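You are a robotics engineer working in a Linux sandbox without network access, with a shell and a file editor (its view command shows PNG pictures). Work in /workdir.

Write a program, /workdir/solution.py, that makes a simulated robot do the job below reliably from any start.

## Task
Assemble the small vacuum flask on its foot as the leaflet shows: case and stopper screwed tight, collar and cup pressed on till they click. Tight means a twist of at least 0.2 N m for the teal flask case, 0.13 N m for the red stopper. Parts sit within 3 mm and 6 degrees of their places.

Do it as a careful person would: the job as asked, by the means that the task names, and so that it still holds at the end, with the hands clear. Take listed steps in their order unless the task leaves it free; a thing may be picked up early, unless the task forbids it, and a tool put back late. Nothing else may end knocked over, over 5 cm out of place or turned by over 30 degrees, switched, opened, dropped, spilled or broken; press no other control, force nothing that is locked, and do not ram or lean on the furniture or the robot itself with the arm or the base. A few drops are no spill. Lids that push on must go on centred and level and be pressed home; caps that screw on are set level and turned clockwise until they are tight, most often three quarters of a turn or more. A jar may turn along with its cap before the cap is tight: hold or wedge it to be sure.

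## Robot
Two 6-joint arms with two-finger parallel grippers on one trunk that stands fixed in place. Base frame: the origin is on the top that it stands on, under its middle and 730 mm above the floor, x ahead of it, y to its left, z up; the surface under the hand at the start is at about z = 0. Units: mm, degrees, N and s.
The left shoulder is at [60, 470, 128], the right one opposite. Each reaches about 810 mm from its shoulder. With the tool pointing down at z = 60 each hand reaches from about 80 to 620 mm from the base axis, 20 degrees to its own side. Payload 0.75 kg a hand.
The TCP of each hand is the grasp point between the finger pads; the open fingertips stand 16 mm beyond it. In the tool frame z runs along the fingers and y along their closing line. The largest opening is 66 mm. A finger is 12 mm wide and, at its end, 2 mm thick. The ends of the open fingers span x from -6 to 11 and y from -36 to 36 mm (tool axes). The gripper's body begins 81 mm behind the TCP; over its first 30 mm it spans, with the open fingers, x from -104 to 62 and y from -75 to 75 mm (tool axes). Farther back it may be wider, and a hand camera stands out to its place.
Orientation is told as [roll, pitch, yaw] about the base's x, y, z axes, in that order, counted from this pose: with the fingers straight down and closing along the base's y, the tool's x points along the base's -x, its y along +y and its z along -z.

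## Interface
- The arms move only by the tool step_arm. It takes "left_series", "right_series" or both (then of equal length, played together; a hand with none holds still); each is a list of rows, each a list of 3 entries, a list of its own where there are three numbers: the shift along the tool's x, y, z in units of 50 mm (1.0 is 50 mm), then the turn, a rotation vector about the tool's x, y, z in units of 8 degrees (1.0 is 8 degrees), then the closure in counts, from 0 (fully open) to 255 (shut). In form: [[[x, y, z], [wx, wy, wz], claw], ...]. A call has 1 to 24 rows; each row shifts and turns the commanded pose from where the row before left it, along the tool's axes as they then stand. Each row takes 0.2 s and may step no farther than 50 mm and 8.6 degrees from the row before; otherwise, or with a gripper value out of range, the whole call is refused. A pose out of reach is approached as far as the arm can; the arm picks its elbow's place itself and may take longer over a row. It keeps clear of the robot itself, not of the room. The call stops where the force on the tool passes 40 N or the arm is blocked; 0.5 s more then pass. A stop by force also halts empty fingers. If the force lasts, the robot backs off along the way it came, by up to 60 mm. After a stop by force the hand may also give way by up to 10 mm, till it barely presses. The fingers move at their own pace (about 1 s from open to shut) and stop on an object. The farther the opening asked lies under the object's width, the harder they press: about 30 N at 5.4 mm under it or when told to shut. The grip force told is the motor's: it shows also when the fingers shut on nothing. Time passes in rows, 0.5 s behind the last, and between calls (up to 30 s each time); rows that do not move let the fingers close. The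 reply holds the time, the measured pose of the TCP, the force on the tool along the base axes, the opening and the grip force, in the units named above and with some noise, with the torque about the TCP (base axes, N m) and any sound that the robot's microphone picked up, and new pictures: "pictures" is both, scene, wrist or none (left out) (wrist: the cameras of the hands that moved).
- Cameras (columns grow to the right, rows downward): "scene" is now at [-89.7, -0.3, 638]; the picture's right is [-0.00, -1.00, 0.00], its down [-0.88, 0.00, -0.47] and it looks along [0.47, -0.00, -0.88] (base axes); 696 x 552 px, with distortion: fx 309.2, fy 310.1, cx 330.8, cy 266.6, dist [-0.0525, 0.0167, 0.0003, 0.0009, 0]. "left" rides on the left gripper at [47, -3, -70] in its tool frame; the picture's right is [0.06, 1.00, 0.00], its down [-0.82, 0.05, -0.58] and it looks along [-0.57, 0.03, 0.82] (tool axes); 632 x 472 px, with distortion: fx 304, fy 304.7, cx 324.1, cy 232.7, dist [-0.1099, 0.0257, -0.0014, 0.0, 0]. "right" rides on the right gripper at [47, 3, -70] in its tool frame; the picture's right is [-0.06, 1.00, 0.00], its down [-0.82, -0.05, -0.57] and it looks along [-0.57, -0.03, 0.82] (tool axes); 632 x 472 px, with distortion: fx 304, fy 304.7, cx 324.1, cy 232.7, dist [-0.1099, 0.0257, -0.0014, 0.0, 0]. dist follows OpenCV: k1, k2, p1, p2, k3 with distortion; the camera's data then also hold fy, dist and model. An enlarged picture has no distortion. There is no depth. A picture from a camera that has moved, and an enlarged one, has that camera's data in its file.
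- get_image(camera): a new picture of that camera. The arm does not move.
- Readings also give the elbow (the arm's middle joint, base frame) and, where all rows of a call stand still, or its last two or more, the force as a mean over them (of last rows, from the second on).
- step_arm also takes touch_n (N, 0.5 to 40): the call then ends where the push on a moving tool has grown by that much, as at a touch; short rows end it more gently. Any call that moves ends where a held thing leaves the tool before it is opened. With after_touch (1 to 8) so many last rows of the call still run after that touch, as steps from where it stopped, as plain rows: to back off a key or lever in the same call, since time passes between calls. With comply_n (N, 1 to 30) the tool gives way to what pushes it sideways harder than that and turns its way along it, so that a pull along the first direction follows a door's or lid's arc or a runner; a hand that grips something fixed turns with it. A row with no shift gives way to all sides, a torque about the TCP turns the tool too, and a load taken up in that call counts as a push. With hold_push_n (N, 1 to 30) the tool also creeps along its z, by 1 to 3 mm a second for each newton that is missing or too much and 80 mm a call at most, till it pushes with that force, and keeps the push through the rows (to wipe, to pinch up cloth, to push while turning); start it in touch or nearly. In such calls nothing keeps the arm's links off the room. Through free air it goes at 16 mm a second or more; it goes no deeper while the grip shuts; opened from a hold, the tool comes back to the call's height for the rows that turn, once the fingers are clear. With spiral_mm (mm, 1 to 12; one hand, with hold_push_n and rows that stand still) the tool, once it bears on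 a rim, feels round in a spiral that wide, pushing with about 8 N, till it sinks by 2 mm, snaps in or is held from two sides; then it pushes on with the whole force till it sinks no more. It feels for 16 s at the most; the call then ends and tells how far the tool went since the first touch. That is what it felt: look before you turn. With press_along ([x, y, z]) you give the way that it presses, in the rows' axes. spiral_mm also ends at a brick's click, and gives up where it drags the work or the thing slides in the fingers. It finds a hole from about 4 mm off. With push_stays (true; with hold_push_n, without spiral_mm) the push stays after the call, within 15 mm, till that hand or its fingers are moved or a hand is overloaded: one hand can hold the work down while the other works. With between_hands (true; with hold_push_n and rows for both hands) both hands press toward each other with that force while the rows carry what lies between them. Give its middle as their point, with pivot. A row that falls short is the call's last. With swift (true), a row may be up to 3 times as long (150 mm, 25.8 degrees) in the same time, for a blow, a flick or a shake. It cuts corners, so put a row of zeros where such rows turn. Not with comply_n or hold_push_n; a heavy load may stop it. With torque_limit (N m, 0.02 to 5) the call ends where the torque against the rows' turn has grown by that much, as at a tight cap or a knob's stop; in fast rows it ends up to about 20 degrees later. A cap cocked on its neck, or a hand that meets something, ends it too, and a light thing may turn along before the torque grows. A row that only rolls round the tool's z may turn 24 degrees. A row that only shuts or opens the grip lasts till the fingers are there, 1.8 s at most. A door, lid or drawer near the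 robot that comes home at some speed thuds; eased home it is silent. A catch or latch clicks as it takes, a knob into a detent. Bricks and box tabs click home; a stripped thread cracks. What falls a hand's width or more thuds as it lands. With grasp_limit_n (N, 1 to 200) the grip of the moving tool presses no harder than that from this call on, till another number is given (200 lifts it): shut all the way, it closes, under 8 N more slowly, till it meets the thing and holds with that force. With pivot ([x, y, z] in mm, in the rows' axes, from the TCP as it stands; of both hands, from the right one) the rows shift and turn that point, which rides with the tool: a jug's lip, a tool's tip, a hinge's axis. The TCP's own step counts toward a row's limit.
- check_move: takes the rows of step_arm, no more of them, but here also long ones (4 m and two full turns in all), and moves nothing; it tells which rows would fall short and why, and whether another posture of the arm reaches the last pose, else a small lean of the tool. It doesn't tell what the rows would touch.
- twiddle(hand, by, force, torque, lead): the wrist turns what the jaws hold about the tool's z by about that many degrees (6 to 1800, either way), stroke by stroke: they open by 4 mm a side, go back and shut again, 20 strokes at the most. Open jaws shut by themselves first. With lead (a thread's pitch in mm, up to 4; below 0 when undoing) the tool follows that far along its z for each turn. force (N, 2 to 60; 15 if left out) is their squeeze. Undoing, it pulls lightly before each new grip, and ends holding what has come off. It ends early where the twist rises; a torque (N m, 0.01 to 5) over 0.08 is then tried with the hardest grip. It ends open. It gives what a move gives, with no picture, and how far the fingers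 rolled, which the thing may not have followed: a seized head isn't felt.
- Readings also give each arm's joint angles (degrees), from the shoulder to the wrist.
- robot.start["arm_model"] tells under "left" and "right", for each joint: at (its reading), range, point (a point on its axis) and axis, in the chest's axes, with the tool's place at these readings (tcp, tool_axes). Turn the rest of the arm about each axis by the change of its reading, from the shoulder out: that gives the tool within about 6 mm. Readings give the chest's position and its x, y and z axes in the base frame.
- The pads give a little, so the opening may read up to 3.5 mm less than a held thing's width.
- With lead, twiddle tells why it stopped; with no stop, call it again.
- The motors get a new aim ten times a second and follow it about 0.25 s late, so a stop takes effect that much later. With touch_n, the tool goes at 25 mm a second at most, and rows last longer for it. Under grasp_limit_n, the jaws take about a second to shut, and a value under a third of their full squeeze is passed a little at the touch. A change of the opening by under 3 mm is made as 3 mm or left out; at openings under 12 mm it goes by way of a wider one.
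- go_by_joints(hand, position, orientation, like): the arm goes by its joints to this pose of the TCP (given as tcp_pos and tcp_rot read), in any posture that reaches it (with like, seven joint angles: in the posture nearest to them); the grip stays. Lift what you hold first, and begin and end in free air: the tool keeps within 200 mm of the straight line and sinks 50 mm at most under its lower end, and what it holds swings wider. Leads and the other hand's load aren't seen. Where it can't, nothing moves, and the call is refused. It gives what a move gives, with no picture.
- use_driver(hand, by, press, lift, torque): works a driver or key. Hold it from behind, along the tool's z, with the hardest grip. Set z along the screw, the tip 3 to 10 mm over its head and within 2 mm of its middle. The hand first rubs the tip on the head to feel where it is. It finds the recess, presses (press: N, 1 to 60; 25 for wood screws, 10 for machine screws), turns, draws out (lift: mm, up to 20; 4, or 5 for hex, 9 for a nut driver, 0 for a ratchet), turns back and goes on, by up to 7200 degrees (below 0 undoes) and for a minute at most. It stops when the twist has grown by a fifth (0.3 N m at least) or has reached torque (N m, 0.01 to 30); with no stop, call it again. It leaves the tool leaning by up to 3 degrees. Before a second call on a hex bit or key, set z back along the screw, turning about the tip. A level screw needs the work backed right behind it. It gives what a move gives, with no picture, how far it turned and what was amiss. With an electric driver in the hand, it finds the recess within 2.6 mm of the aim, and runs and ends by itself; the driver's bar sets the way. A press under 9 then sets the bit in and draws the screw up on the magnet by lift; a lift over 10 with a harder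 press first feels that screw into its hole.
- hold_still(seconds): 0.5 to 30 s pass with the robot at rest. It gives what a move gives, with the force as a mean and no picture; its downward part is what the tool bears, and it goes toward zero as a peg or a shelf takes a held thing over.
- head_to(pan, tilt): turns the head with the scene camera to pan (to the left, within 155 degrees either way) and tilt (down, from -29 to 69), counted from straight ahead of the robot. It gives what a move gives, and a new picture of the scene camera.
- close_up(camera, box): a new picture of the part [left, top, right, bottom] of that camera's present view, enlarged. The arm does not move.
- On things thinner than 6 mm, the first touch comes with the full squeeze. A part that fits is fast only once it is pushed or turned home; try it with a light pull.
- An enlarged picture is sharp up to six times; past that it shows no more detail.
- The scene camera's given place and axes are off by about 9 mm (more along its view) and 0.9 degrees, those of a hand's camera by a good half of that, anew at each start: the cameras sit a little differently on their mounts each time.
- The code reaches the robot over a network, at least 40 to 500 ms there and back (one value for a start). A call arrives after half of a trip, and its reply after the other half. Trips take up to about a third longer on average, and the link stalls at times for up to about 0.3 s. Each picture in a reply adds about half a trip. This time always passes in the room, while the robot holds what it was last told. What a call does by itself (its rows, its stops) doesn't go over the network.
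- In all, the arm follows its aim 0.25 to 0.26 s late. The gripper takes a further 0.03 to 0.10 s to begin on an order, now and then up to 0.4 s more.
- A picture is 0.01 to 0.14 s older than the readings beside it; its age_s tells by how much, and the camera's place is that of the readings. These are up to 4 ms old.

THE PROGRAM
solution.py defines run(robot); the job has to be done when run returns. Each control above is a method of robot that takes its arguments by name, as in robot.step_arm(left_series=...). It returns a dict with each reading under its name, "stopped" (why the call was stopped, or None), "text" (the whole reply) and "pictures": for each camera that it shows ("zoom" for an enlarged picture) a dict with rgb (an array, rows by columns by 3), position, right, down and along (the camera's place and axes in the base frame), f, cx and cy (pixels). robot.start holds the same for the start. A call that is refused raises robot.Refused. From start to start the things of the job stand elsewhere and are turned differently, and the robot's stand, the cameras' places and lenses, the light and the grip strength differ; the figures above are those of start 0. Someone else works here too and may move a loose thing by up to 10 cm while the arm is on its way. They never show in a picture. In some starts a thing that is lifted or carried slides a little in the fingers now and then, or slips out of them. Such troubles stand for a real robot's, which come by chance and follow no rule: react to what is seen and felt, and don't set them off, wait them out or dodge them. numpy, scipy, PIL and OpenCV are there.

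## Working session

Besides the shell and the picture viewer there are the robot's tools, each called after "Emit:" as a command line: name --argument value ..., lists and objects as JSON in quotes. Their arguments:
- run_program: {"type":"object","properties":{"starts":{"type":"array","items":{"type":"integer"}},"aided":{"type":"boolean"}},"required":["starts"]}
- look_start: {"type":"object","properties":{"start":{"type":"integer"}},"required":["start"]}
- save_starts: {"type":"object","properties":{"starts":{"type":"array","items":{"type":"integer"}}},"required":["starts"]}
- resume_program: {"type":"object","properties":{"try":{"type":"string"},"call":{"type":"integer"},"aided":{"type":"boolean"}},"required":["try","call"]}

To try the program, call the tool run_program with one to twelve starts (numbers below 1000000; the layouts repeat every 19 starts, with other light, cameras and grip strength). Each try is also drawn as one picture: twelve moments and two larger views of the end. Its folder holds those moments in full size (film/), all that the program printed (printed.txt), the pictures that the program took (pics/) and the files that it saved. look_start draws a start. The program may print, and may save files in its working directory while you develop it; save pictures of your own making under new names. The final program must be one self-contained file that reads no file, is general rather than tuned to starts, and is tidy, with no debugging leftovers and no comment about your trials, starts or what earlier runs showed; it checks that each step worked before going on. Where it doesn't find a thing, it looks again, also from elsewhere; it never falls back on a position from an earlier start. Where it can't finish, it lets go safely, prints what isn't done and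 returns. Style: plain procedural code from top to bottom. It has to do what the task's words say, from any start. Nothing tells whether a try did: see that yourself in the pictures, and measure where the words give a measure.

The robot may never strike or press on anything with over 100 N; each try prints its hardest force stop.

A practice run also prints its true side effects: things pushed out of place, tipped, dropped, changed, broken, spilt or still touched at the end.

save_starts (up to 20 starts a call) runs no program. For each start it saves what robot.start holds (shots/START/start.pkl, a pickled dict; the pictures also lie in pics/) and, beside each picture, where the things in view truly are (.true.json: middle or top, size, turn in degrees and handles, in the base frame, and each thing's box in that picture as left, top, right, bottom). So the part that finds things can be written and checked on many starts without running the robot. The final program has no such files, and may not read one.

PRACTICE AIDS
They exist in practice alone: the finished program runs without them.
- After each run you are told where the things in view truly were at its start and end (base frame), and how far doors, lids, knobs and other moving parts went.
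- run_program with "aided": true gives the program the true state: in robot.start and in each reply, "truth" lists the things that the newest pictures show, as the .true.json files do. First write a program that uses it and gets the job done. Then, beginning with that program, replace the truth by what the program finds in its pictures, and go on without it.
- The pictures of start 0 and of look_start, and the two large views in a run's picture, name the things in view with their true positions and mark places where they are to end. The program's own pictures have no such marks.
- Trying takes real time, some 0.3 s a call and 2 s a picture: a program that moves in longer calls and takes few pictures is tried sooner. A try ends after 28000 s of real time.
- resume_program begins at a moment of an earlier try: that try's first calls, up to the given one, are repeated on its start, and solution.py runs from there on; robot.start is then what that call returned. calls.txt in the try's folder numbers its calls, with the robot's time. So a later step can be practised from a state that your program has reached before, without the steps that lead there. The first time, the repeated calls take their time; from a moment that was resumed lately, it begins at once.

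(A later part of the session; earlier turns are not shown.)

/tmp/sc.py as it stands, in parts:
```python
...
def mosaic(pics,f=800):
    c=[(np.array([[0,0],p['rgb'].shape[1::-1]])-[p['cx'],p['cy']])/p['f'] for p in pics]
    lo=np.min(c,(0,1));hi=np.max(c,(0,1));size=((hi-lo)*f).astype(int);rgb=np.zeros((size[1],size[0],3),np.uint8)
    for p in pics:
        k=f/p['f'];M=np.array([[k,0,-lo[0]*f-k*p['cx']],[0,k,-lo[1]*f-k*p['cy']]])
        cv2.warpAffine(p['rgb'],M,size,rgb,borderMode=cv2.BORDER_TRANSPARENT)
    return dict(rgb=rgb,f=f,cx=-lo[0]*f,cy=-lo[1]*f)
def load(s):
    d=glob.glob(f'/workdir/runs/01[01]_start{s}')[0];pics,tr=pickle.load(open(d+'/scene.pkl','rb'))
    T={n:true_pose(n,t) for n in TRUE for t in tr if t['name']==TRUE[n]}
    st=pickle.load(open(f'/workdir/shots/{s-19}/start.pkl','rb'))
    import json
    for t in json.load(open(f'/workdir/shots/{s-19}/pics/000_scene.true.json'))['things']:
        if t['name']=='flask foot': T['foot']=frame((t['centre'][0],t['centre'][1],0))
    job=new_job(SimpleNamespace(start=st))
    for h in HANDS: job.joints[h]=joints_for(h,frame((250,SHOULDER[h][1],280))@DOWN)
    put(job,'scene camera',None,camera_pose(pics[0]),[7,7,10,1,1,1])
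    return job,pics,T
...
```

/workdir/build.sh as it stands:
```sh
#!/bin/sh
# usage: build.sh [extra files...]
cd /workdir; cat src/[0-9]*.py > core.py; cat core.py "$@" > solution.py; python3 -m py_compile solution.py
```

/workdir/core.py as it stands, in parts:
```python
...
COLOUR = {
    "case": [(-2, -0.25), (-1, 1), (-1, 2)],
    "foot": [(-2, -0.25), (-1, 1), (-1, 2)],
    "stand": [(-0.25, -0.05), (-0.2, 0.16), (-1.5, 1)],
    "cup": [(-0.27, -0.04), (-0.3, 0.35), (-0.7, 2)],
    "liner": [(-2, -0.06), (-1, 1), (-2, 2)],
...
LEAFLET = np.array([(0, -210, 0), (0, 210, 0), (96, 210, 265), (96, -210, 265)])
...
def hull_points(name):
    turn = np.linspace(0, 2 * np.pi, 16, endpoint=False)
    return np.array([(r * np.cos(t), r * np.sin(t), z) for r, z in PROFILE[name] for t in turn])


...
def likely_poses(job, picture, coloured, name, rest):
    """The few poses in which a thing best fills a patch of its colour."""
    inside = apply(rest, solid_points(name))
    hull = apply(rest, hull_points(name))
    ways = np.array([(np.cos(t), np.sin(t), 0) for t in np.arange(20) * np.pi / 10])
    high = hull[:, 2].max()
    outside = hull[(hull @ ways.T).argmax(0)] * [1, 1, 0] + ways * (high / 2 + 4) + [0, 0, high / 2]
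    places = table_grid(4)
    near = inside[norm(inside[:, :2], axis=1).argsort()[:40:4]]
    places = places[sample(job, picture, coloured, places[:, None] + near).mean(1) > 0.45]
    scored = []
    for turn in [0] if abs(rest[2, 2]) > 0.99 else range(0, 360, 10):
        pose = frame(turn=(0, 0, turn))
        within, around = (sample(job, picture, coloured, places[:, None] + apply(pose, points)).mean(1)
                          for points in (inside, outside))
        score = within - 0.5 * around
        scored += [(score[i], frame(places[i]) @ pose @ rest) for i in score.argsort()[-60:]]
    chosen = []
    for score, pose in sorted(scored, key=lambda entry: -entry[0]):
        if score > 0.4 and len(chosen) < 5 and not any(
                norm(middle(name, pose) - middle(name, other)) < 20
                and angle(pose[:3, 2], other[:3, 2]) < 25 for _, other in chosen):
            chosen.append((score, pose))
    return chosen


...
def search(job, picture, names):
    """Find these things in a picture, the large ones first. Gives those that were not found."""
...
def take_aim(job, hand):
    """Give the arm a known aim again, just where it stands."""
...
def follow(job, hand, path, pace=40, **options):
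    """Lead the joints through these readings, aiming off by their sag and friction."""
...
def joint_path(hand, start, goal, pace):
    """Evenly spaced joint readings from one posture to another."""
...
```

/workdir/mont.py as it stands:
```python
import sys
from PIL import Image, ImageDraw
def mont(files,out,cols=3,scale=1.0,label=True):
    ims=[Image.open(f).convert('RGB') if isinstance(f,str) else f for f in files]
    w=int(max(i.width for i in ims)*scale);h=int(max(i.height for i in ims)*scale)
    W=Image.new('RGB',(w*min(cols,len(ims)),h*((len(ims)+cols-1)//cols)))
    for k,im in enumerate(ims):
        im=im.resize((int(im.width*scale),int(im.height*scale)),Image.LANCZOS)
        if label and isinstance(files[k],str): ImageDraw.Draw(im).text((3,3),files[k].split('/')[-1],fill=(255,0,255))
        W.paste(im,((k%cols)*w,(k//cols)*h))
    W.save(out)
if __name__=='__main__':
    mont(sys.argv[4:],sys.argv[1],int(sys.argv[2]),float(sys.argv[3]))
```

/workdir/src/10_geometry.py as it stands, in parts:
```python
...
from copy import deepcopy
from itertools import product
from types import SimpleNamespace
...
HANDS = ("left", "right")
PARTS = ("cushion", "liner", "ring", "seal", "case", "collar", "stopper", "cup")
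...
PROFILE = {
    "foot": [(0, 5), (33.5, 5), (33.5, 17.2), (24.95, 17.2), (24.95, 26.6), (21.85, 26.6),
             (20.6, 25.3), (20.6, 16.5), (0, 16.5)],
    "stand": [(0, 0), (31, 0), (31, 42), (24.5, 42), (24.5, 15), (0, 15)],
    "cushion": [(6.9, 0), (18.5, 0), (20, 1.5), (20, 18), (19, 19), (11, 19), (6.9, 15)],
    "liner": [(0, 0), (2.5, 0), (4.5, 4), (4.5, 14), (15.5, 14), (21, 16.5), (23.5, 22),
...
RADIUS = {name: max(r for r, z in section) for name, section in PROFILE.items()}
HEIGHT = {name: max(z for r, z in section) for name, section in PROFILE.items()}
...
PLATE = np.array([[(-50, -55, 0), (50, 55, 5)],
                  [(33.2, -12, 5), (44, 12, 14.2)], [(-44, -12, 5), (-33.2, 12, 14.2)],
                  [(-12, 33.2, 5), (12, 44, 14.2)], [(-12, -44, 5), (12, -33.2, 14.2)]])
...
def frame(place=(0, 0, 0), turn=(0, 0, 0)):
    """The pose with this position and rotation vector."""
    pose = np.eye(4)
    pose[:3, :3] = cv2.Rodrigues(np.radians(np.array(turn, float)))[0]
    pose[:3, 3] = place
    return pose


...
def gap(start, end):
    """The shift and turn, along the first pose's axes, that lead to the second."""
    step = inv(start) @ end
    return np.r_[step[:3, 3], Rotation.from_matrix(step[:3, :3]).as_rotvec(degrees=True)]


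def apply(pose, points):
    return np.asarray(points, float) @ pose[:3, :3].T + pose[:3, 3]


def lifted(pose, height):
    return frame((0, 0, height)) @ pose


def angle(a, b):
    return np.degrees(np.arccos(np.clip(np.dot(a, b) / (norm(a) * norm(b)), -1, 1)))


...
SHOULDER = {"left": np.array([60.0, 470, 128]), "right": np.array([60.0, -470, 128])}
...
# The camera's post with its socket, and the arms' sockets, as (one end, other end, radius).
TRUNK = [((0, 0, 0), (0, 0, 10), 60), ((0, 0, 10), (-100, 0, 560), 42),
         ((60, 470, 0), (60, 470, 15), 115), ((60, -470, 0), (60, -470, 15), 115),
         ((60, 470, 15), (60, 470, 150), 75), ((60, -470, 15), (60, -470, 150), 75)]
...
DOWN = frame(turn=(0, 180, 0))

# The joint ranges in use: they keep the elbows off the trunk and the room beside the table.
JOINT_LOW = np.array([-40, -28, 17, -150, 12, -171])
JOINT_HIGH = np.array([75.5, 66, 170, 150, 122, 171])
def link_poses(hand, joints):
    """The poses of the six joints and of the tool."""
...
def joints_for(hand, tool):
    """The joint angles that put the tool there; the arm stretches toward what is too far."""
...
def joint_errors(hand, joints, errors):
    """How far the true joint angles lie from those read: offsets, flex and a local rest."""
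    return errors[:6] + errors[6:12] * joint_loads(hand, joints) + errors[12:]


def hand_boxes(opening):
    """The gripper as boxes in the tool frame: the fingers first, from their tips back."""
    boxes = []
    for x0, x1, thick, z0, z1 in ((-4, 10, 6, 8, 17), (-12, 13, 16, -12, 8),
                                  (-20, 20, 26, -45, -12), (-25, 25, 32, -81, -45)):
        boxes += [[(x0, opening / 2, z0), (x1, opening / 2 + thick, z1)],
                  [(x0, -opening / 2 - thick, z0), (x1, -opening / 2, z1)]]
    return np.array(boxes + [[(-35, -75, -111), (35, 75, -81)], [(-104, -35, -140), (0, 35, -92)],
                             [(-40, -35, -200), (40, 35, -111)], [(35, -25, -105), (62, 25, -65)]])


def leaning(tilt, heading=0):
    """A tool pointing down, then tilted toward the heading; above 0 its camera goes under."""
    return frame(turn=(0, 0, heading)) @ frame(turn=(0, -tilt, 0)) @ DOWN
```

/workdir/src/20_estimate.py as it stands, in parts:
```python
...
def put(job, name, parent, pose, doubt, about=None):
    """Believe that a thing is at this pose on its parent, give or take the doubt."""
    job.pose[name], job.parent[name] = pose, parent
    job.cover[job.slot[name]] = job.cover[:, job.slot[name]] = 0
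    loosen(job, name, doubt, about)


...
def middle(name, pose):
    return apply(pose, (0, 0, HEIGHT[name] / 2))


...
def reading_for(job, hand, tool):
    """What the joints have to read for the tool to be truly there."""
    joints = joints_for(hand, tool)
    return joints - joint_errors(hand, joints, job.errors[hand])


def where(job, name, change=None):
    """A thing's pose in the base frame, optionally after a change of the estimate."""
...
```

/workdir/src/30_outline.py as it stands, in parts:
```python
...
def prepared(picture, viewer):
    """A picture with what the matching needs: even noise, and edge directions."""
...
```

View /workdir/runs/010_start21/film.png

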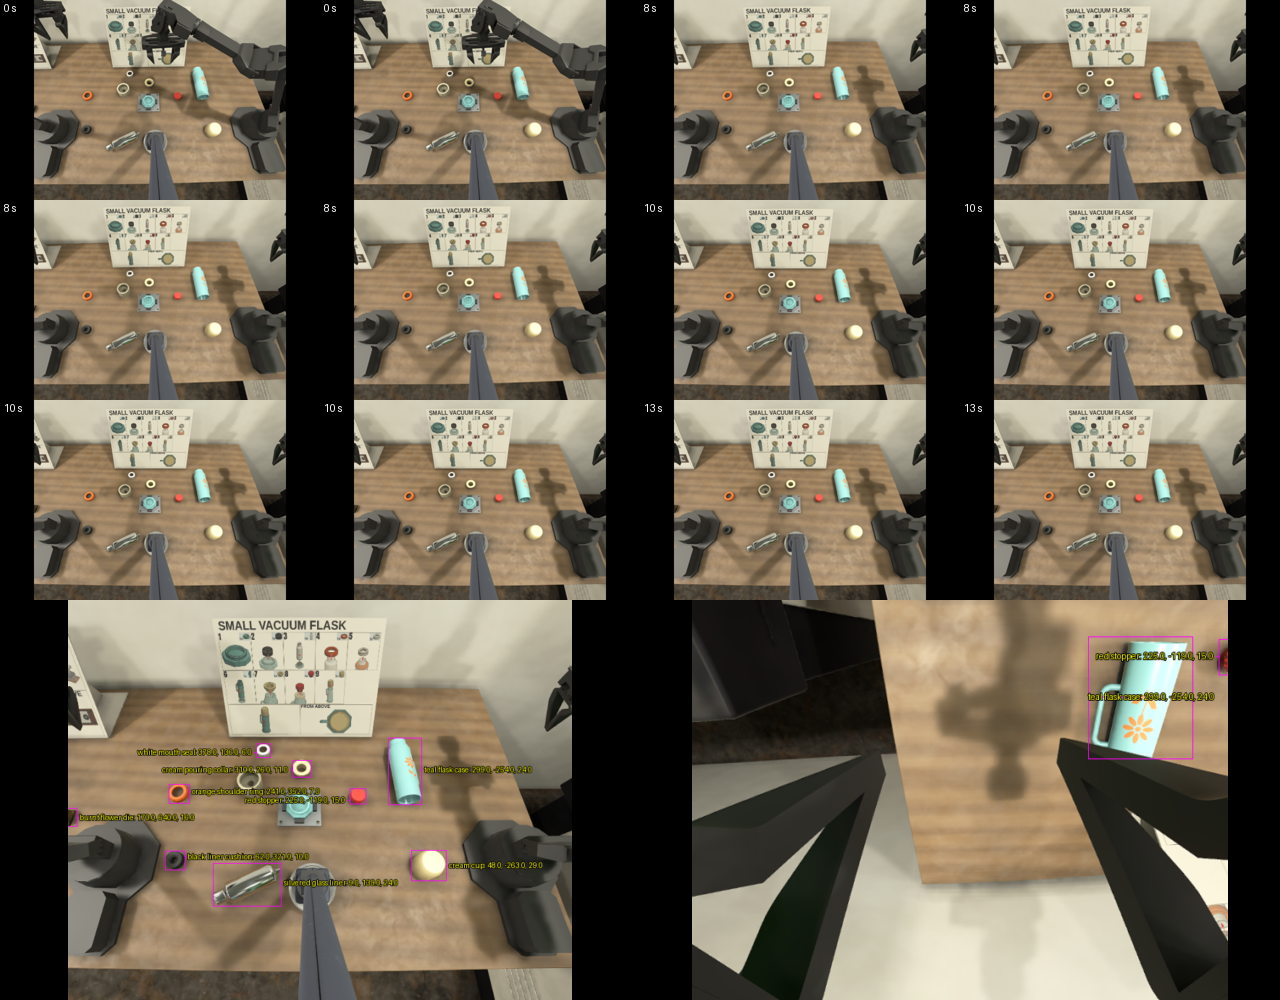

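```bash
cd /workdir; python3 - <<'E'
p='/workdir/src/10_geometry.py';s=open(p).read()
s=s.replace("((0, 0, 0), (0, 0, 10), 60), ((0, 0, 10), (-100, 0, 560), 42),","((0, 0, 0), (0, 0, 10), 58), ((0, 0, 10), (0, 0, 55), 45),\n         ((0, 0, 55), (-120, 0, 450), 24),")
open(p,'w').write(s)
E
cat > src/60_plan.py <<'E'
# ---------------------------------------------------------------- keeping clear

@lru_cache(maxsize=None)
def hand_points(opening):
    """Points on the gripper's faces in the tool frame, and which are on the fingers' ends."""
    points, ends = [], []
    for index, (low, high) in enumerate(hand_boxes(opening)):
        grid = np.array(list(product(*(np.linspace(a, b, int((b - a) / 20) + 2)
                                       for a, b in zip(low, high)))))
        grid = grid[((grid == low) | (grid == high)).any(1)]
        points.append(grid)
        ends += [index < 6] * len(grid)
    return np.vstack(points), np.array(ends)


def cylinder(start, end, radius):
    axis = np.subtract(end, start)
    pose = frame(start)
    pose[:3, :3] = Rotation.align_vectors([axis], [(0, 0, 1)])[0].as_matrix()
    return inv(pose), radius, norm(axis)


def surroundings(job, hand, touched=()):
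    """What a hand has to keep clear of, as cylinders; its finger ends may meet `touched`."""
    other = where(job, HANDS[hand == "left"])
    solids = [(*cylinder(*piece), np.inf, False) for piece in TRUNK]
    solids.append((*cylinder(other[:3, 3], apply(other, (0, 0, -240)), 110), np.inf, False))
    load = np.zeros((0, 3))
    for name in PROFILE:
        if name in job.pose and job.parent[name] == hand:
            load = apply(job.pose[name], hull_points(name))
        elif name in job.pose:
            pose = where(job, name)
            solids.append((inv(pose), RADIUS[name], HEIGHT[name], np.inf, name in touched))
            if name == "foot":
                solids += [(inv(pose), 46, 15, np.inf, False), (inv(pose), 74, 5, np.inf, False)]
            if name == "case":
                top = 135 if pose[2, 2] > 0.9 else 25
                solids.append((inv(pose @ frame((0, 0, 52))), 53, 80, pose[2, 3] + top, name in touched))
    into, radius, length, top, allowed = map(np.array, zip(*solids))
    return SimpleNamespace(into=into, radius=radius[:, None], length=length[:, None],
                           top=top[:, None], allowed=allowed, load=load, leaflet=job.leaflet,
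                           low=bool(touched), opening=round(job.opening[hand]))


def clearance(hand, joints, room):
    """The least distance of an arm and its load from the surroundings."""
    links = link_poses(hand, joints)
    local, ends = hand_points(room.opening)
    forearm = apply(links[2], [(x, 0, 0) for x in range(0, 301, 50)])
    points = np.r_[apply(links[6], np.r_[local, room.load]), forearm]
    ends = np.r_[ends, np.ones(len(room.load), bool), np.zeros(len(forearm), bool)]
    x, y, z = (room.into[:, :3, :3] @ points.T + room.into[:, :3, 3:]).transpose(1, 0, 2)
    beside, beyond = np.sqrt(x * x + y * y) - room.radius, abs(z - room.length / 2) - room.length / 2
    away = np.maximum(np.maximum(beside, beyond), points[:, 2] - room.top)
    away[np.ix_(room.allowed, ends)] = np.inf
    away = np.minimum(away.min(0), np.where(ends & room.low, np.inf, points[:, 2]))
    if room.leaflet is not None:
        x, y, z = apply(inv(room.leaflet), points).T
        _, half, high = LEAFLET[2]
        away = np.minimum(away, np.max([0.34 * z - 0.94 * x, abs(y) - half, z - high], 0))
    away[-len(forearm):] -= 35
    return away.min()


def awkwardness(job, hand, tool, room, least=3):
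    """How unfit a pose of the tool is: near to things or joint limits. Infinite if impossible."""
    joints = joints_for(hand, tool)
    if (joints < JOINT_LOW - 5).any() or (joints > JOINT_HIGH + 5).any():
        return np.inf
    reading = reading_for(job, hand, tool)
    spare = np.minimum(reading - JOINT_LOW, JOINT_HIGH - reading)
    if spare.min() < 0:
        return np.inf
    free = clearance(hand, joints, room)
    if free < least:
        return np.inf
    return (3 * np.exp(-free / 12) + np.exp(-spare / [3, 5, 10, 10, 12, 8]).sum()
            + (abs(joints[3]) + abs(joints[5])) / 600)


def travel(job, hand, tool):
    """Bring the tool to a pose through free air, by the shortest of a few ways that is clear."""
    if job.aim[hand] is None:
        take_aim(job, hand)
    room = surroundings(job, hand)
    start, goal = job.joints[hand], reading_for(job, hand, tool)
    stations = [start, goal]
    for pose, up, back in product((where(job, hand), tool), (50, 120, 200, 280), (0, 100, 200)):
        home = (SHOULDER[hand] + [100, 0, 0] - pose[:3, 3]) * [1, 1, 0]
        joints = reading_for(job, hand, frame(home / norm(home) * back + [0, 0, up]) @ pose)
        if (joints > JOINT_LOW).all() and (joints < JOINT_HIGH).all():
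            stations.append(joints)
    places = [link_poses(hand, joints)[6][:3, 3] for joints in stations]

    def free(joints):
        return clearance(hand, joints + joint_errors(hand, joints, job.errors[hand]), room)

    at_ends = [free(start), free(goal)]

    @lru_cache(maxsize=None)
    def lack(a, b):
        worst = 0
        for joints in joint_path(hand, stations[a], stations[b], 30):
            place = link_poses(hand, joints)[6][:3, 3]
            wanted = min(30, *(at_ends[k] - 3 + 0.15 * norm(place - places[k]) for k in (0, 1)))
            worst = max(worst, wanted - free(joints))
            if worst > 15:
                break
        return worst

    vias = range(2, len(stations))
    ways = [(0, 1)] + [(0, a, 1) for a in vias] + [(0, a, b, 1) for a in vias for b in vias if a < b]
    ways.sort(key=lambda way: sum(norm(places[a] - places[b]) + 30 for a, b in zip(way, way[1:])))
    for allowed in (0, 10):
        for way in ways:
            if all(lack(a, b) <= allowed for a, b in zip(way, way[1:])):
                return follow(job, hand, [joints for a, b in zip(way, way[1:]) for joints
                                          in joint_path(hand, stations[a], stations[b], 35)])
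    return False


def park(job, hand):
    """Raise a hand in front of its own shoulder, out of the scene camera's way."""
    tool = frame((250, SHOULDER[hand][1], 280)) @ DOWN
    return norm(gap(where(job, hand), tool)) < 15 or travel(job, hand, tool)


# ---------------------------------------------------------------- choosing grasps

# For each part: the height at which the pads take it, the lowest that the fingertips may
# reach, the squeeze in N, and the tilts of the tool against the part's axis.
STEEP = (0, 10, 20, 30, 40, 50, -10, -20, -30, -40)
LEVEL = (-50, -60, -70, -80, -90, -100, 60, 70, 80, 90)
GRIP = {"cushion": (15, 10.5, 10, STEEP), "liner": (105, 0, 25, LEVEL), "ring": (6, 2, 10, STEEP),
        "seal": (7, 2, 8, STEEP), "case": (142, 0, 200, LEVEL), "collar": (19, 12.5, 15, STEEP),
        "stopper": (22, 14.5, 15, STEEP), "cup": (33, 18, 15, STEEP)}

# For each part: what it goes on, its height above that when home, and when they first meet.
SEAT = {"cushion": ("foot", 16.5, 26.6), "liner": ("cushion", 5, 19), "ring": ("liner", 122, 151),
        "seal": ("ring", 20.7, 29), "case": ("foot", 17.2, 178), "collar": ("case", 165, 176),
        "stopper": ("collar", 8, 21), "cup": ("collar", -18, 37)}
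PAD = np.array([3.3, 0, 16])


def grasp_of(part, tilt):
    """The tool's pose in the part's frame."""
    height, lowest = GRIP[part][:2]
    drop, lean = np.cos(np.radians(tilt)), abs(np.sin(np.radians(tilt)))
    beyond = min(14, (height - lowest - 5 * lean) / max(drop, 0.1))
    return frame((0, 0, height)) @ leaning(tilt) @ frame((0, 0, beyond) - PAD)


def spun(pose, turn):
    return pose @ frame(turn=(0, 0, turn))


def backed(tool, distance):
    return tool @ frame((0, 0, -distance))


def opening_for(part):
    return min(66, 2 * RADIUS[part] + 20)


def stand_off(part):
    """How far behind a grasp the hand stops to look."""
    return 90 if HEIGHT[part] > 100 else HEIGHT[part] - GRIP[part][1] + 35


def seat_of(job, part):
    """Where a part belongs: upright, and centred on what it goes on."""
    under, home, _ = SEAT[part]
    pose = where(job, under)
    centre = apply(pose, (0, 0, HEIGHT[under]))
    return frame((centre[0], centre[1], pose[2, 3] + home))


def best_turn(job, hand, pose, grasp, stroke, room):
    """The least awkward turn of a grasp about a part's axis, over all poses of a stroke."""
    best = np.inf, None
    for turn in range(0, 360, 15):
        tool, cost = spun(pose, turn) @ grasp, 0
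        if abs(pose[2, 2]) < 0.9:
            if tool[2, 2] > 0 or abs(tool[2, 1]) > 0.3:
                continue
            cost = 8 * abs(tool[2, 1])
        for other in stroke(tool):
            if cost < best[0]:
                cost += awkwardness(job, hand, other, room) / 2
        if cost < best[0]:
            best = cost, turn
    return best


def pick_stroke(part):
    return lambda tool: (tool, backed(tool, stand_off(part)), lifted(tool, 40))


def place_stroke(part):
    _, home, meets = SEAT[part]
    return lambda tool: (tool, lifted(tool, meets - home + 12), backed(tool, 45))


def plan_move(job, part):
    """The hand, tilt and turn with which a part is best taken and brought to its seat."""
    plans = []
    for hand in HANDS:
        at_part, at_seat = (surroundings(job, hand, touched) for touched in ([part], [part, "foot", *job.done]))
        at_part.opening = at_seat.opening = round(opening_for(part))
        for tilt in GRIP[part][3]:
            grasp = grasp_of(part, tilt)
            taking, turn = best_turn(job, hand, where(job, part), grasp, pick_stroke(part), at_part)
            if turn is not None:
                giving, _ = best_turn(job, hand, seat_of(job, part), grasp, place_stroke(part), at_seat)
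                liking = abs(tilt - (-75 if HEIGHT[part] > 100 else 5)) / 60
                plans.append((taking + giving + liking, hand, tilt, turn))
    return min(plans, default=(np.inf,))


E
sed -i 's/^from itertools import product/from functools import lru_cache\nfrom itertools import product/' src/10_geometry.py; ./build.sh
cat > /tmp/t7.py <<'E'
import sys; sys.path.insert(0,'/tmp')
from sc import *
import time,core
for s in range(19,38):
    job,pics,T=load(s);pic=prepared(mosaic(pics[1:],750),'scene camera');t=time.time()
    miss=search(job,pic,list(COLOUR));T['stand']=frame((62,129,0))@T['foot']
    d={n:middle(n,where(job,n))-middle(n,T[n]) for n in job.pose if n in T};m=np.median(list(d.values()),0)
    bad={n:(np.round(d[n]-m),round(angle(where(job,n)[:3,2],T[n][:3,2]))) for n in d if norm(d[n]-m)>8 or angle(where(job,n)[:3,2],T[n][:3,2])>3}
    for n in T: put(job,n,None,T[n],[.1]*6)
    out=[];t=time.time()
    for n in PARTS:
        p=plan_move(job,n);out.append(f"{n[:3]}:{p[1][0]}{p[2]}({p[0]:.1f})" if len(p)>1 else n+':NONE')
        put(job,n,None,seat_of(job,n),[.1]*6);job.done.append(n)
    print(s,miss,bad,' '.join(out),round(time.time()-t))
E
python3 /tmp/t7.py
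```

```text
19 [] {} cus:l0(1.3) lin:l-70(3.0) rin:l30(1.6) sea:l30(2.6) cas:r-80(1.3) col:r10(0.9) sto:l10(1.0) cup:r20(1.6) 2
20 [] {} cus:l30(2.4) lin:r-70(2.1) rin:l10(1.1) seal:NONE cas:r-70(2.0) col:l10(1.4) sto:r30(1.7) cup:r-20(1.7) 2
21 [] {} cus:l-30(3.3) liner:NONE rin:l-10(1.0) sea:l20(1.3) cas:r-80(1.5) col:l30(2.0) sto:r20(1.2) cup:r30(2.1) 2
22 [] {} cus:l10(1.3) lin:l-60(1.7) rin:l10(0.6) sea:l10(0.9) cas:r-80(1.4) col:l10(0.5) sto:r20(0.7) cup:r20(1.5) 3
23 [] {'liner': (array([ 7., -6.,  0.]), 179)} cus:r10(1.6) lin:l-70(1.8) rin:l0(1.2) sea:l-20(1.1) cas:r-90(4.8) col:l10(1.0) sto:l10(0.7) cup:r30(1.8) 3
24 [] {} cus:l10(1.6) lin:r-70(2.0) rin:r0(1.7) sea:l20(1.3) cas:r-70(2.6) col:r-10(0.9) sto:r40(2.6) cup:r20(1.4) 3
25 [] {} cus:r20(2.0) lin:l-60(1.7) rin:l10(0.6) sea:l10(1.0) cas:r-80(1.5) col:l20(1.0) sto:r20(1.4) cup:r20(1.5) 3
26 [] {} cus:r10(1.7) lin:l-70(1.8) rin:l10(0.5) sea:l10(0.5) cas:r90(4.6) col:l10(1.1) sto:r20(1.0) cup:r20(1.4) 3
27 [] {'case': (array([ 3., -1.,  0.]), 4), 'liner': (array([-8.,  8., -0.]), 179)} cus:r0(1.0) lin:r-80(2.9) rin:l20(1.0) sea:r0(1.7) cas:l-80(4.2) col:r10(0.5) sto:r30(1.4) cup:r10(1.1) 3
28 [] {} cus:r-20(1.9) lin:r-80(1.1) rin:l30(1.5) sea:l30(1.4) case:NONE col:r20(1.2) sto:r-20(1.2) cup:r0(0.8) 3
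29 [] {} cus:r0(1.8) lin:l-60(1.6) rin:l20(1.5) sea:r30(3.4) cas:r-80(1.7) col:r10(0.5) sto:r20(1.7) cup:l30(2.6) 2
30 [] {} cus:l0(1.3) liner:NONE rin:l10(0.6) sea:r10(1.3) cas:r-70(1.7) col:l20(1.3) sto:r30(1.2) cup:l30(2.3) 3
31 [] {} cus:l10(1.7) lin:r-70(1.9) rin:l-10(1.0) sea:l-10(1.3) cas:r-80(1.2) col:l30(2.2) sto:r-20(1.2) cup:r20(1.8) 2
32 [] {'liner': (array([  1., -13.,   0.]), 178), 'seal': (array([-9., -0., -0.]), 0)} cus:l0(1.9) lin:l70(3.4) rin:l10(0.8) sea:l10(0.8) cas:r-60(2.6) col:r30(1.9) sto:r30(1.6) cup:r10(1.0) 3
33 [] {'liner': (array([-1., -1.,  0.]), 3)} cus:l0(1.5) lin:l-70(2.7) rin:l10(1.1) sea:l0(0.5) cas:l-90(3.2) col:l30(1.6) sto:r30(1.2) cup:r50(2.9) 2
34 [] {} cus:l0(0.9) lin:l-90(5.9) rin:l10(1.0) sea:l10(0.8) cas:r-70(1.4) col:r20(0.9) sto:r20(1.4) cup:r20(1.4) 3
35 [] {} cus:l20(2.0) liner:NONE rin:l0(0.5) sea:l0(0.5) cas:l-70(3.6) col:r30(1.2) sto:r30(1.2) cup:l10(1.2) 3
36 [] {'liner': (array([-1.,  2., -0.]), 4)} cus:l0(1.7) lin:l-80(2.4) rin:l20(1.7) seal:NONE cas:r-80(1.3) col:r10(0.7) sto:r10(0.6) cup:r50(4.0) 2
37 [] {} cus:l10(1.2) lin:l-70(1.8) rin:l10(1.4) sea:l10(0.5) cas:r-80(1.9) col:l30(3.2) sto:r20(0.9) cup:r20(1.5) 3
```

```bash
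cd /workdir; python3 - <<'E'
p='/workdir/src/10_geometry.py';s=open(p).read()
a=s.index('def hand_boxes');b=s.index('def leaning')
s=s[:a]+'''def hand_boxes(opening):
    """The gripper as boxes in the tool frame: eight for the fingers, then its body."""
    fingers = []
    for (far, *_), (near, x0, x1, thick) in zip(FINGER, FINGER[1:]):
        fingers += [[(x0, opening / 2, near), (x1, opening / 2 + thick, far)],
                    [(x0, -opening / 2 - thick, near), (x1, -opening / 2, far)]]
    return np.r_[fingers, PALM]


'''+s[b:]
s=s.replace('''# The joint ranges''','''# A finger's cross-sections (z, least x, most x, thickness), and the gripper's body as boxes.
FINGER = np.array([(16.5, -1, 8.5, 2), (6, -5.5, 10.5, 8), (-12, -12, 13, 16), (-45, -20, 20, 26),
                   (-81, -25, 25, 32)])
PALM = np.array([[(-35, -75, -111), (35, 75, -81)], [(-104, -35, -140), (0, 35, -92)],
                 [(-40, -35, -200), (40, 35, -111)], [(35, -25, -105), (62, 25, -65)]])

# The joint ranges''')
open(p,'w').write(s)
p='/workdir/src/60_plan.py';s=open(p).read()
a=s.index('    points, ends = [], []');b=s.index('def cylinder')
s=s[:a]+'''    sections = np.vstack([np.linspace(a, b, 3, endpoint=False) for a, b in zip(FINGER, FINGER[1:])])
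    points = [(x, side * (opening / 2 + y), z) for z, x0, x1, thick in sections
              for x in (x0, (x0 + x1) / 2, x1) for y in (0, thick) for side in (-1, 1)]
    for low, high in PALM:
        grid = product(*(np.linspace(a, b, int((b - a) / 22) + 2) for a, b in zip(low, high)))
        points += [point for point in grid if ((point == low) | (point == high)).any()]
    return np.array(points), np.array(points)[:, 2] > -60


'''+s[b:]
s=s.replace('''            if name == "foot":
                solids += [(inv(pose), 46, 15, np.inf, False), (inv(pose), 74, 5, np.inf, False)]
''','''            if name == "foot":
                solids.append((inv(pose), 46, 15, np.inf, False))
''')
s=s.replace("low=bool(touched), opening","plate=where(job, \"foot\") if \"foot\" in job.pose else None,\n                           opening")
s=s.replace('''    away = np.minimum(away.min(0), np.where(ends & room.low, np.inf, points[:, 2]))
''','''    away = np.minimum(away.min(0), points[:, 2] + 4 * ends)
    if room.plate is not None:
        away = np.minimum(away, (abs(apply(inv(room.plate), points)) - PLATE[0, 1]).max(1))
''')
s=s.replace('''    return (3 * np.exp(-free / 12)''','''    return (3 * np.exp(-free / 8)''')
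a=s.index('# For each part: the height at which');b=s.index('# For each part: what it goes on')
s=s[:a]+'''# Where a part may be taken, best first: the height of the pads on it, the lowest that the
# fingertips may reach, and its width there.
HOLDS = {"cushion": [(15, 10.5, 40)], "ring": [(6, 2, 51)], "seal": [(7, 2, 38)],
         "collar": [(19, 12.5, 49)], "stopper": [(22, 14.5, 37)], "cup": [(33, 18, 59)],
         "liner": [(105, 0, 47), (116, 0, 47), (88, 0, 47), (141, 130, 29.5)],
         "case": [(142, 0, 59), (167, 158, 45)]}
SQUEEZE = {"cushion": 10, "liner": 25, "ring": 10, "seal": 8, "case": 200, "collar": 15,
           "stopper": 15, "cup": 15}

'''+s[b:]
a=s.index('def grasp_of');b=s.index('def spun')
s=s[:a]+'''def grasps_for(part, tilts):
    """The ways to take a part, each with the tool's pose in its frame; the favourites first."""
    grasps = []
    for (rank, (height, lowest, width)), tight, tilt in product(enumerate(HOLDS[part]), (0, 1), tilts):
        drop, lean = np.cos(np.radians(tilt)), abs(np.sin(np.radians(tilt)))
        beyond = min(6 if tight else 14, (height - lowest - 5 * lean) / max(drop, 0.1))
        tool = frame((0, 0, height)) @ leaning(tilt) @ frame((0, 0, beyond) - PAD)
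        dislike = abs(tilt - tilts[0]) / 60 + 0.7 * rank + 1.5 * tight
        grasps.append(SimpleNamespace(part=part, tool=tool, width=width, dislike=dislike, tilt=tilt,
                                      opening=min(66, round(width) + (10 if tight else 20))))
    return sorted(grasps, key=lambda grasp: grasp.dislike)


'''+s[b:]
a=s.index('def opening_for');b=s.index('def stand_off')
s=s[:a]+s[b:]
s=s.replace("HEIGHT[part] - GRIP[part][1] + 35","HEIGHT[part] - HOLDS[part][0][1] + 35")
s=s.replace("range(0, 360, 15)","range(0, 360, 10)").replace("if tool[2, 2] > 0 or abs(tool[2, 1]) > 0.3:","if tool[2, 2] > -0.4:").replace("cost = 8 * abs(tool[2, 1])","cost = 4 * abs(tool[2, 1])")
a=s.index('def plan_move')
s=s[:a]+'''def plan_move(job, part):
    """The grasp, with its hand and turn, by which a part is best brought to its seat."""
    tilts = ((-70, -50, -60, -80, -90, -100, 60, 70, 80, 90) if HEIGHT[part] > 100 else
             (10, 0, 20, 30, 40, 50, -10, -20, -30, -40))
    rooms = {hand: (surroundings(job, hand, [part]), surroundings(job, hand, [part, "foot", *job.done]))
             for hand in HANDS}
    best = np.inf, None
    for grasp, hand in product(grasps_for(part, tilts), HANDS):
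        if grasp.dislike + 1.5 > best[0]:
            break
        at_part, at_seat = rooms[hand]
        at_part.opening = at_seat.opening = grasp.opening
        taking, turn = best_turn(job, hand, where(job, part), grasp.tool, pick_stroke(part), at_part)
        if taking + grasp.dislike < best[0]:
            giving, _ = best_turn(job, hand, seat_of(job, part), grasp.tool, place_stroke(part), at_seat)
            if taking + giving + grasp.dislike < best[0]:
                best = taking + giving + grasp.dislike, SimpleNamespace(**vars(grasp), hand=hand, turn=turn, cost=taking + giving + grasp.dislike)
    return best[1]


'''
open(p,'w').write(s)
E
./build.sh; sed -i "s/p=plan_move(job,n);out.*/p=plan_move(job,n);out.append(f\"{n[:3]}:{p.hand[0]}{p.tilt},{p.opening}{'@%d,%d'%(apply(p.tool,PAD-[0,0,8])[2],p.turn) if HEIGHT[n]>100 else ''}({p.cost:.1f})\" if p else n+':NONE')/; s/print(s,miss,bad,/print(s,/; s/^    miss=search.*/    job.leaflet=find_leaflet(job,pic,tints(job,pic));T['stand']=frame((62,129,0))@T['foot']/; /^    d={/d; /^    bad=/d" /tmp/t7.py; python3 /tmp/t7.py
```

```text
19 cus:l10,60(1.0) lin:l-70,66@102,90(2.7) rin:l30,66(1.8) sea:l40,58(2.5) cas:r-70,66@139,90(0.9) col:r10,66(0.9) sto:l10,57(0.5) cup:r10,66(1.4) 1
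20 cus:l30,60(1.9) lin:r-70,66@102,90(1.5) rin:l10,66(1.1) sea:l-10,58(2.8) cas:r-70,66@139,90(1.6) col:l10,66(1.1) sto:r20,57(1.3) cup:r20,66(1.7) 1
21 cus:l-40,60(2.3) lin:l-80,40@141,140(9.4) rin:l10,66(1.7) sea:l20,58(1.5) cas:r-70,66@139,90(1.3) col:l30,66(1.3) sto:r10,57(1.3) cup:r30,66(1.4) 2
22 cus:l10,60(0.9) lin:l-70,66@102,90(1.3) rin:l10,66(1.0) sea:l10,58(1.1) cas:r-70,66@139,90(1.0) col:l10,66(0.6) sto:r20,57(0.6) cup:r20,66(0.9) 1
23 cus:r10,60(1.3) lin:l-70,66@102,90(1.4) rin:l10,66(1.5) sea:l-10,58(1.8) cas:r-90,66@142,70(3.3) col:l10,66(0.6) sto:l10,57(0.5) cup:r30,66(1.1) 1
24 cus:l10,60(1.0) lin:r-70,66@102,90(1.3) rin:r10,66(1.9) sea:l20,58(1.4) cas:r-70,66@139,90(2.2) col:r10,66(1.0) sto:l30,57(1.7) cup:r10,66(0.5) 1
25 cus:l20,60(1.5) lin:l-70,66@102,90(1.3) rin:l10,66(0.9) sea:l10,58(1.1) cas:r-70,66@139,90(1.3) col:l10,66(1.6) sto:l20,57(1.4) cup:r20,66(0.9) 1
26 cus:r10,60(1.2) lin:l-70,66@102,90(1.3) rin:l10,66(1.0) sea:l10,58(1.0) cas:r-90,65@167,90(2.6) col:l10,66(0.6) sto:r20,57(0.9) cup:r20,66(0.7) 1
27 cus:r10,60(0.9) lin:r-70,66@102,90(1.8) rin:l20,66(1.5) sea:r10,58(1.6) cas:l-80,66@140,80(1.9) col:r10,66(0.5) sto:r20,57(1.7) cup:r10,66(0.4) 1
28 cus:r20,60(1.6) lin:r-70,66@102,90(1.1) rin:l30,66(1.9) sea:l30,58(1.8) cas:r-70,66@139,90(1.9) col:r10,66(0.8) sto:r20,57(1.4) cup:r10,66(0.4) 1
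29 cus:r10,60(0.9) lin:l-70,66@102,90(1.4) rin:l20,66(1.5) sea:r30,58(2.7) cas:r-70,66@139,90(1.5) col:r10,66(0.4) sto:r20,57(1.2) cup:l30,66(1.3) 1
30 cus:l10,60(0.9) lin:l-70,66@113,90(2.2) rin:l10,66(1.1) sea:r10,58(1.3) cas:r-70,66@139,90(1.2) col:l10,66(1.2) sto:r20,57(0.8) cup:l20,66(1.5) 1
31 cus:l10,60(1.5) lin:r-70,66@102,90(1.5) rin:l10,66(1.6) sea:l10,58(1.3) cas:r-70,66@139,90(0.9) col:l30,66(1.7) sto:r10,57(1.4) cup:r10,66(1.6) 1
32 cus:l10,60(1.2) lin:r-60,66@101,100(2.5) rin:l10,66(1.2) sea:l10,58(1.4) cas:r-60,66@139,90(1.8) col:r20,66(1.3) sto:r20,57(1.1) cup:r10,66(0.5) 1
33 cus:l10,60(1.0) lin:l-70,66@102,90(1.4) rin:l10,66(1.0) sea:l10,58(1.3) cas:l-80,66@140,100(2.0) col:l20,66(1.5) sto:r20,57(1.3) cup:r50,66(2.1) 1
34 cus:l10,60(0.9) lin:l-80,57@105,110(5.7) rin:l10,66(1.0) sea:l10,58(1.0) cas:r-70,66@139,90(0.9) col:r20,66(0.9) sto:l20,57(1.5) cup:r20,66(0.7) 2
35 cus:l10,60(1.5) liner:NONE rin:l10,66(1.3) sea:l10,58(1.0) cas:l-70,66@139,80(1.8) col:r20,66(1.2) sto:l10,57(1.4) cup:l10,66(0.4) 1
36 cus:l10,60(1.0) lin:l-80,66@103,90(2.2) rin:l20,66(1.6) sea:l20,58(1.8) cas:r-70,66@139,90(0.8) col:r10,66(0.6) sto:r10,57(0.6) cup:r50,66(2.8) 1
37 cus:l10,60(0.8) lin:l-70,66@102,90(1.5) rin:l10,66(1.3) sea:l10,58(1.1) cas:r-80,66@140,90(1.6) col:l30,66(1.9) sto:r20,57(0.9) cup:r20,66(0.9) 1
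```

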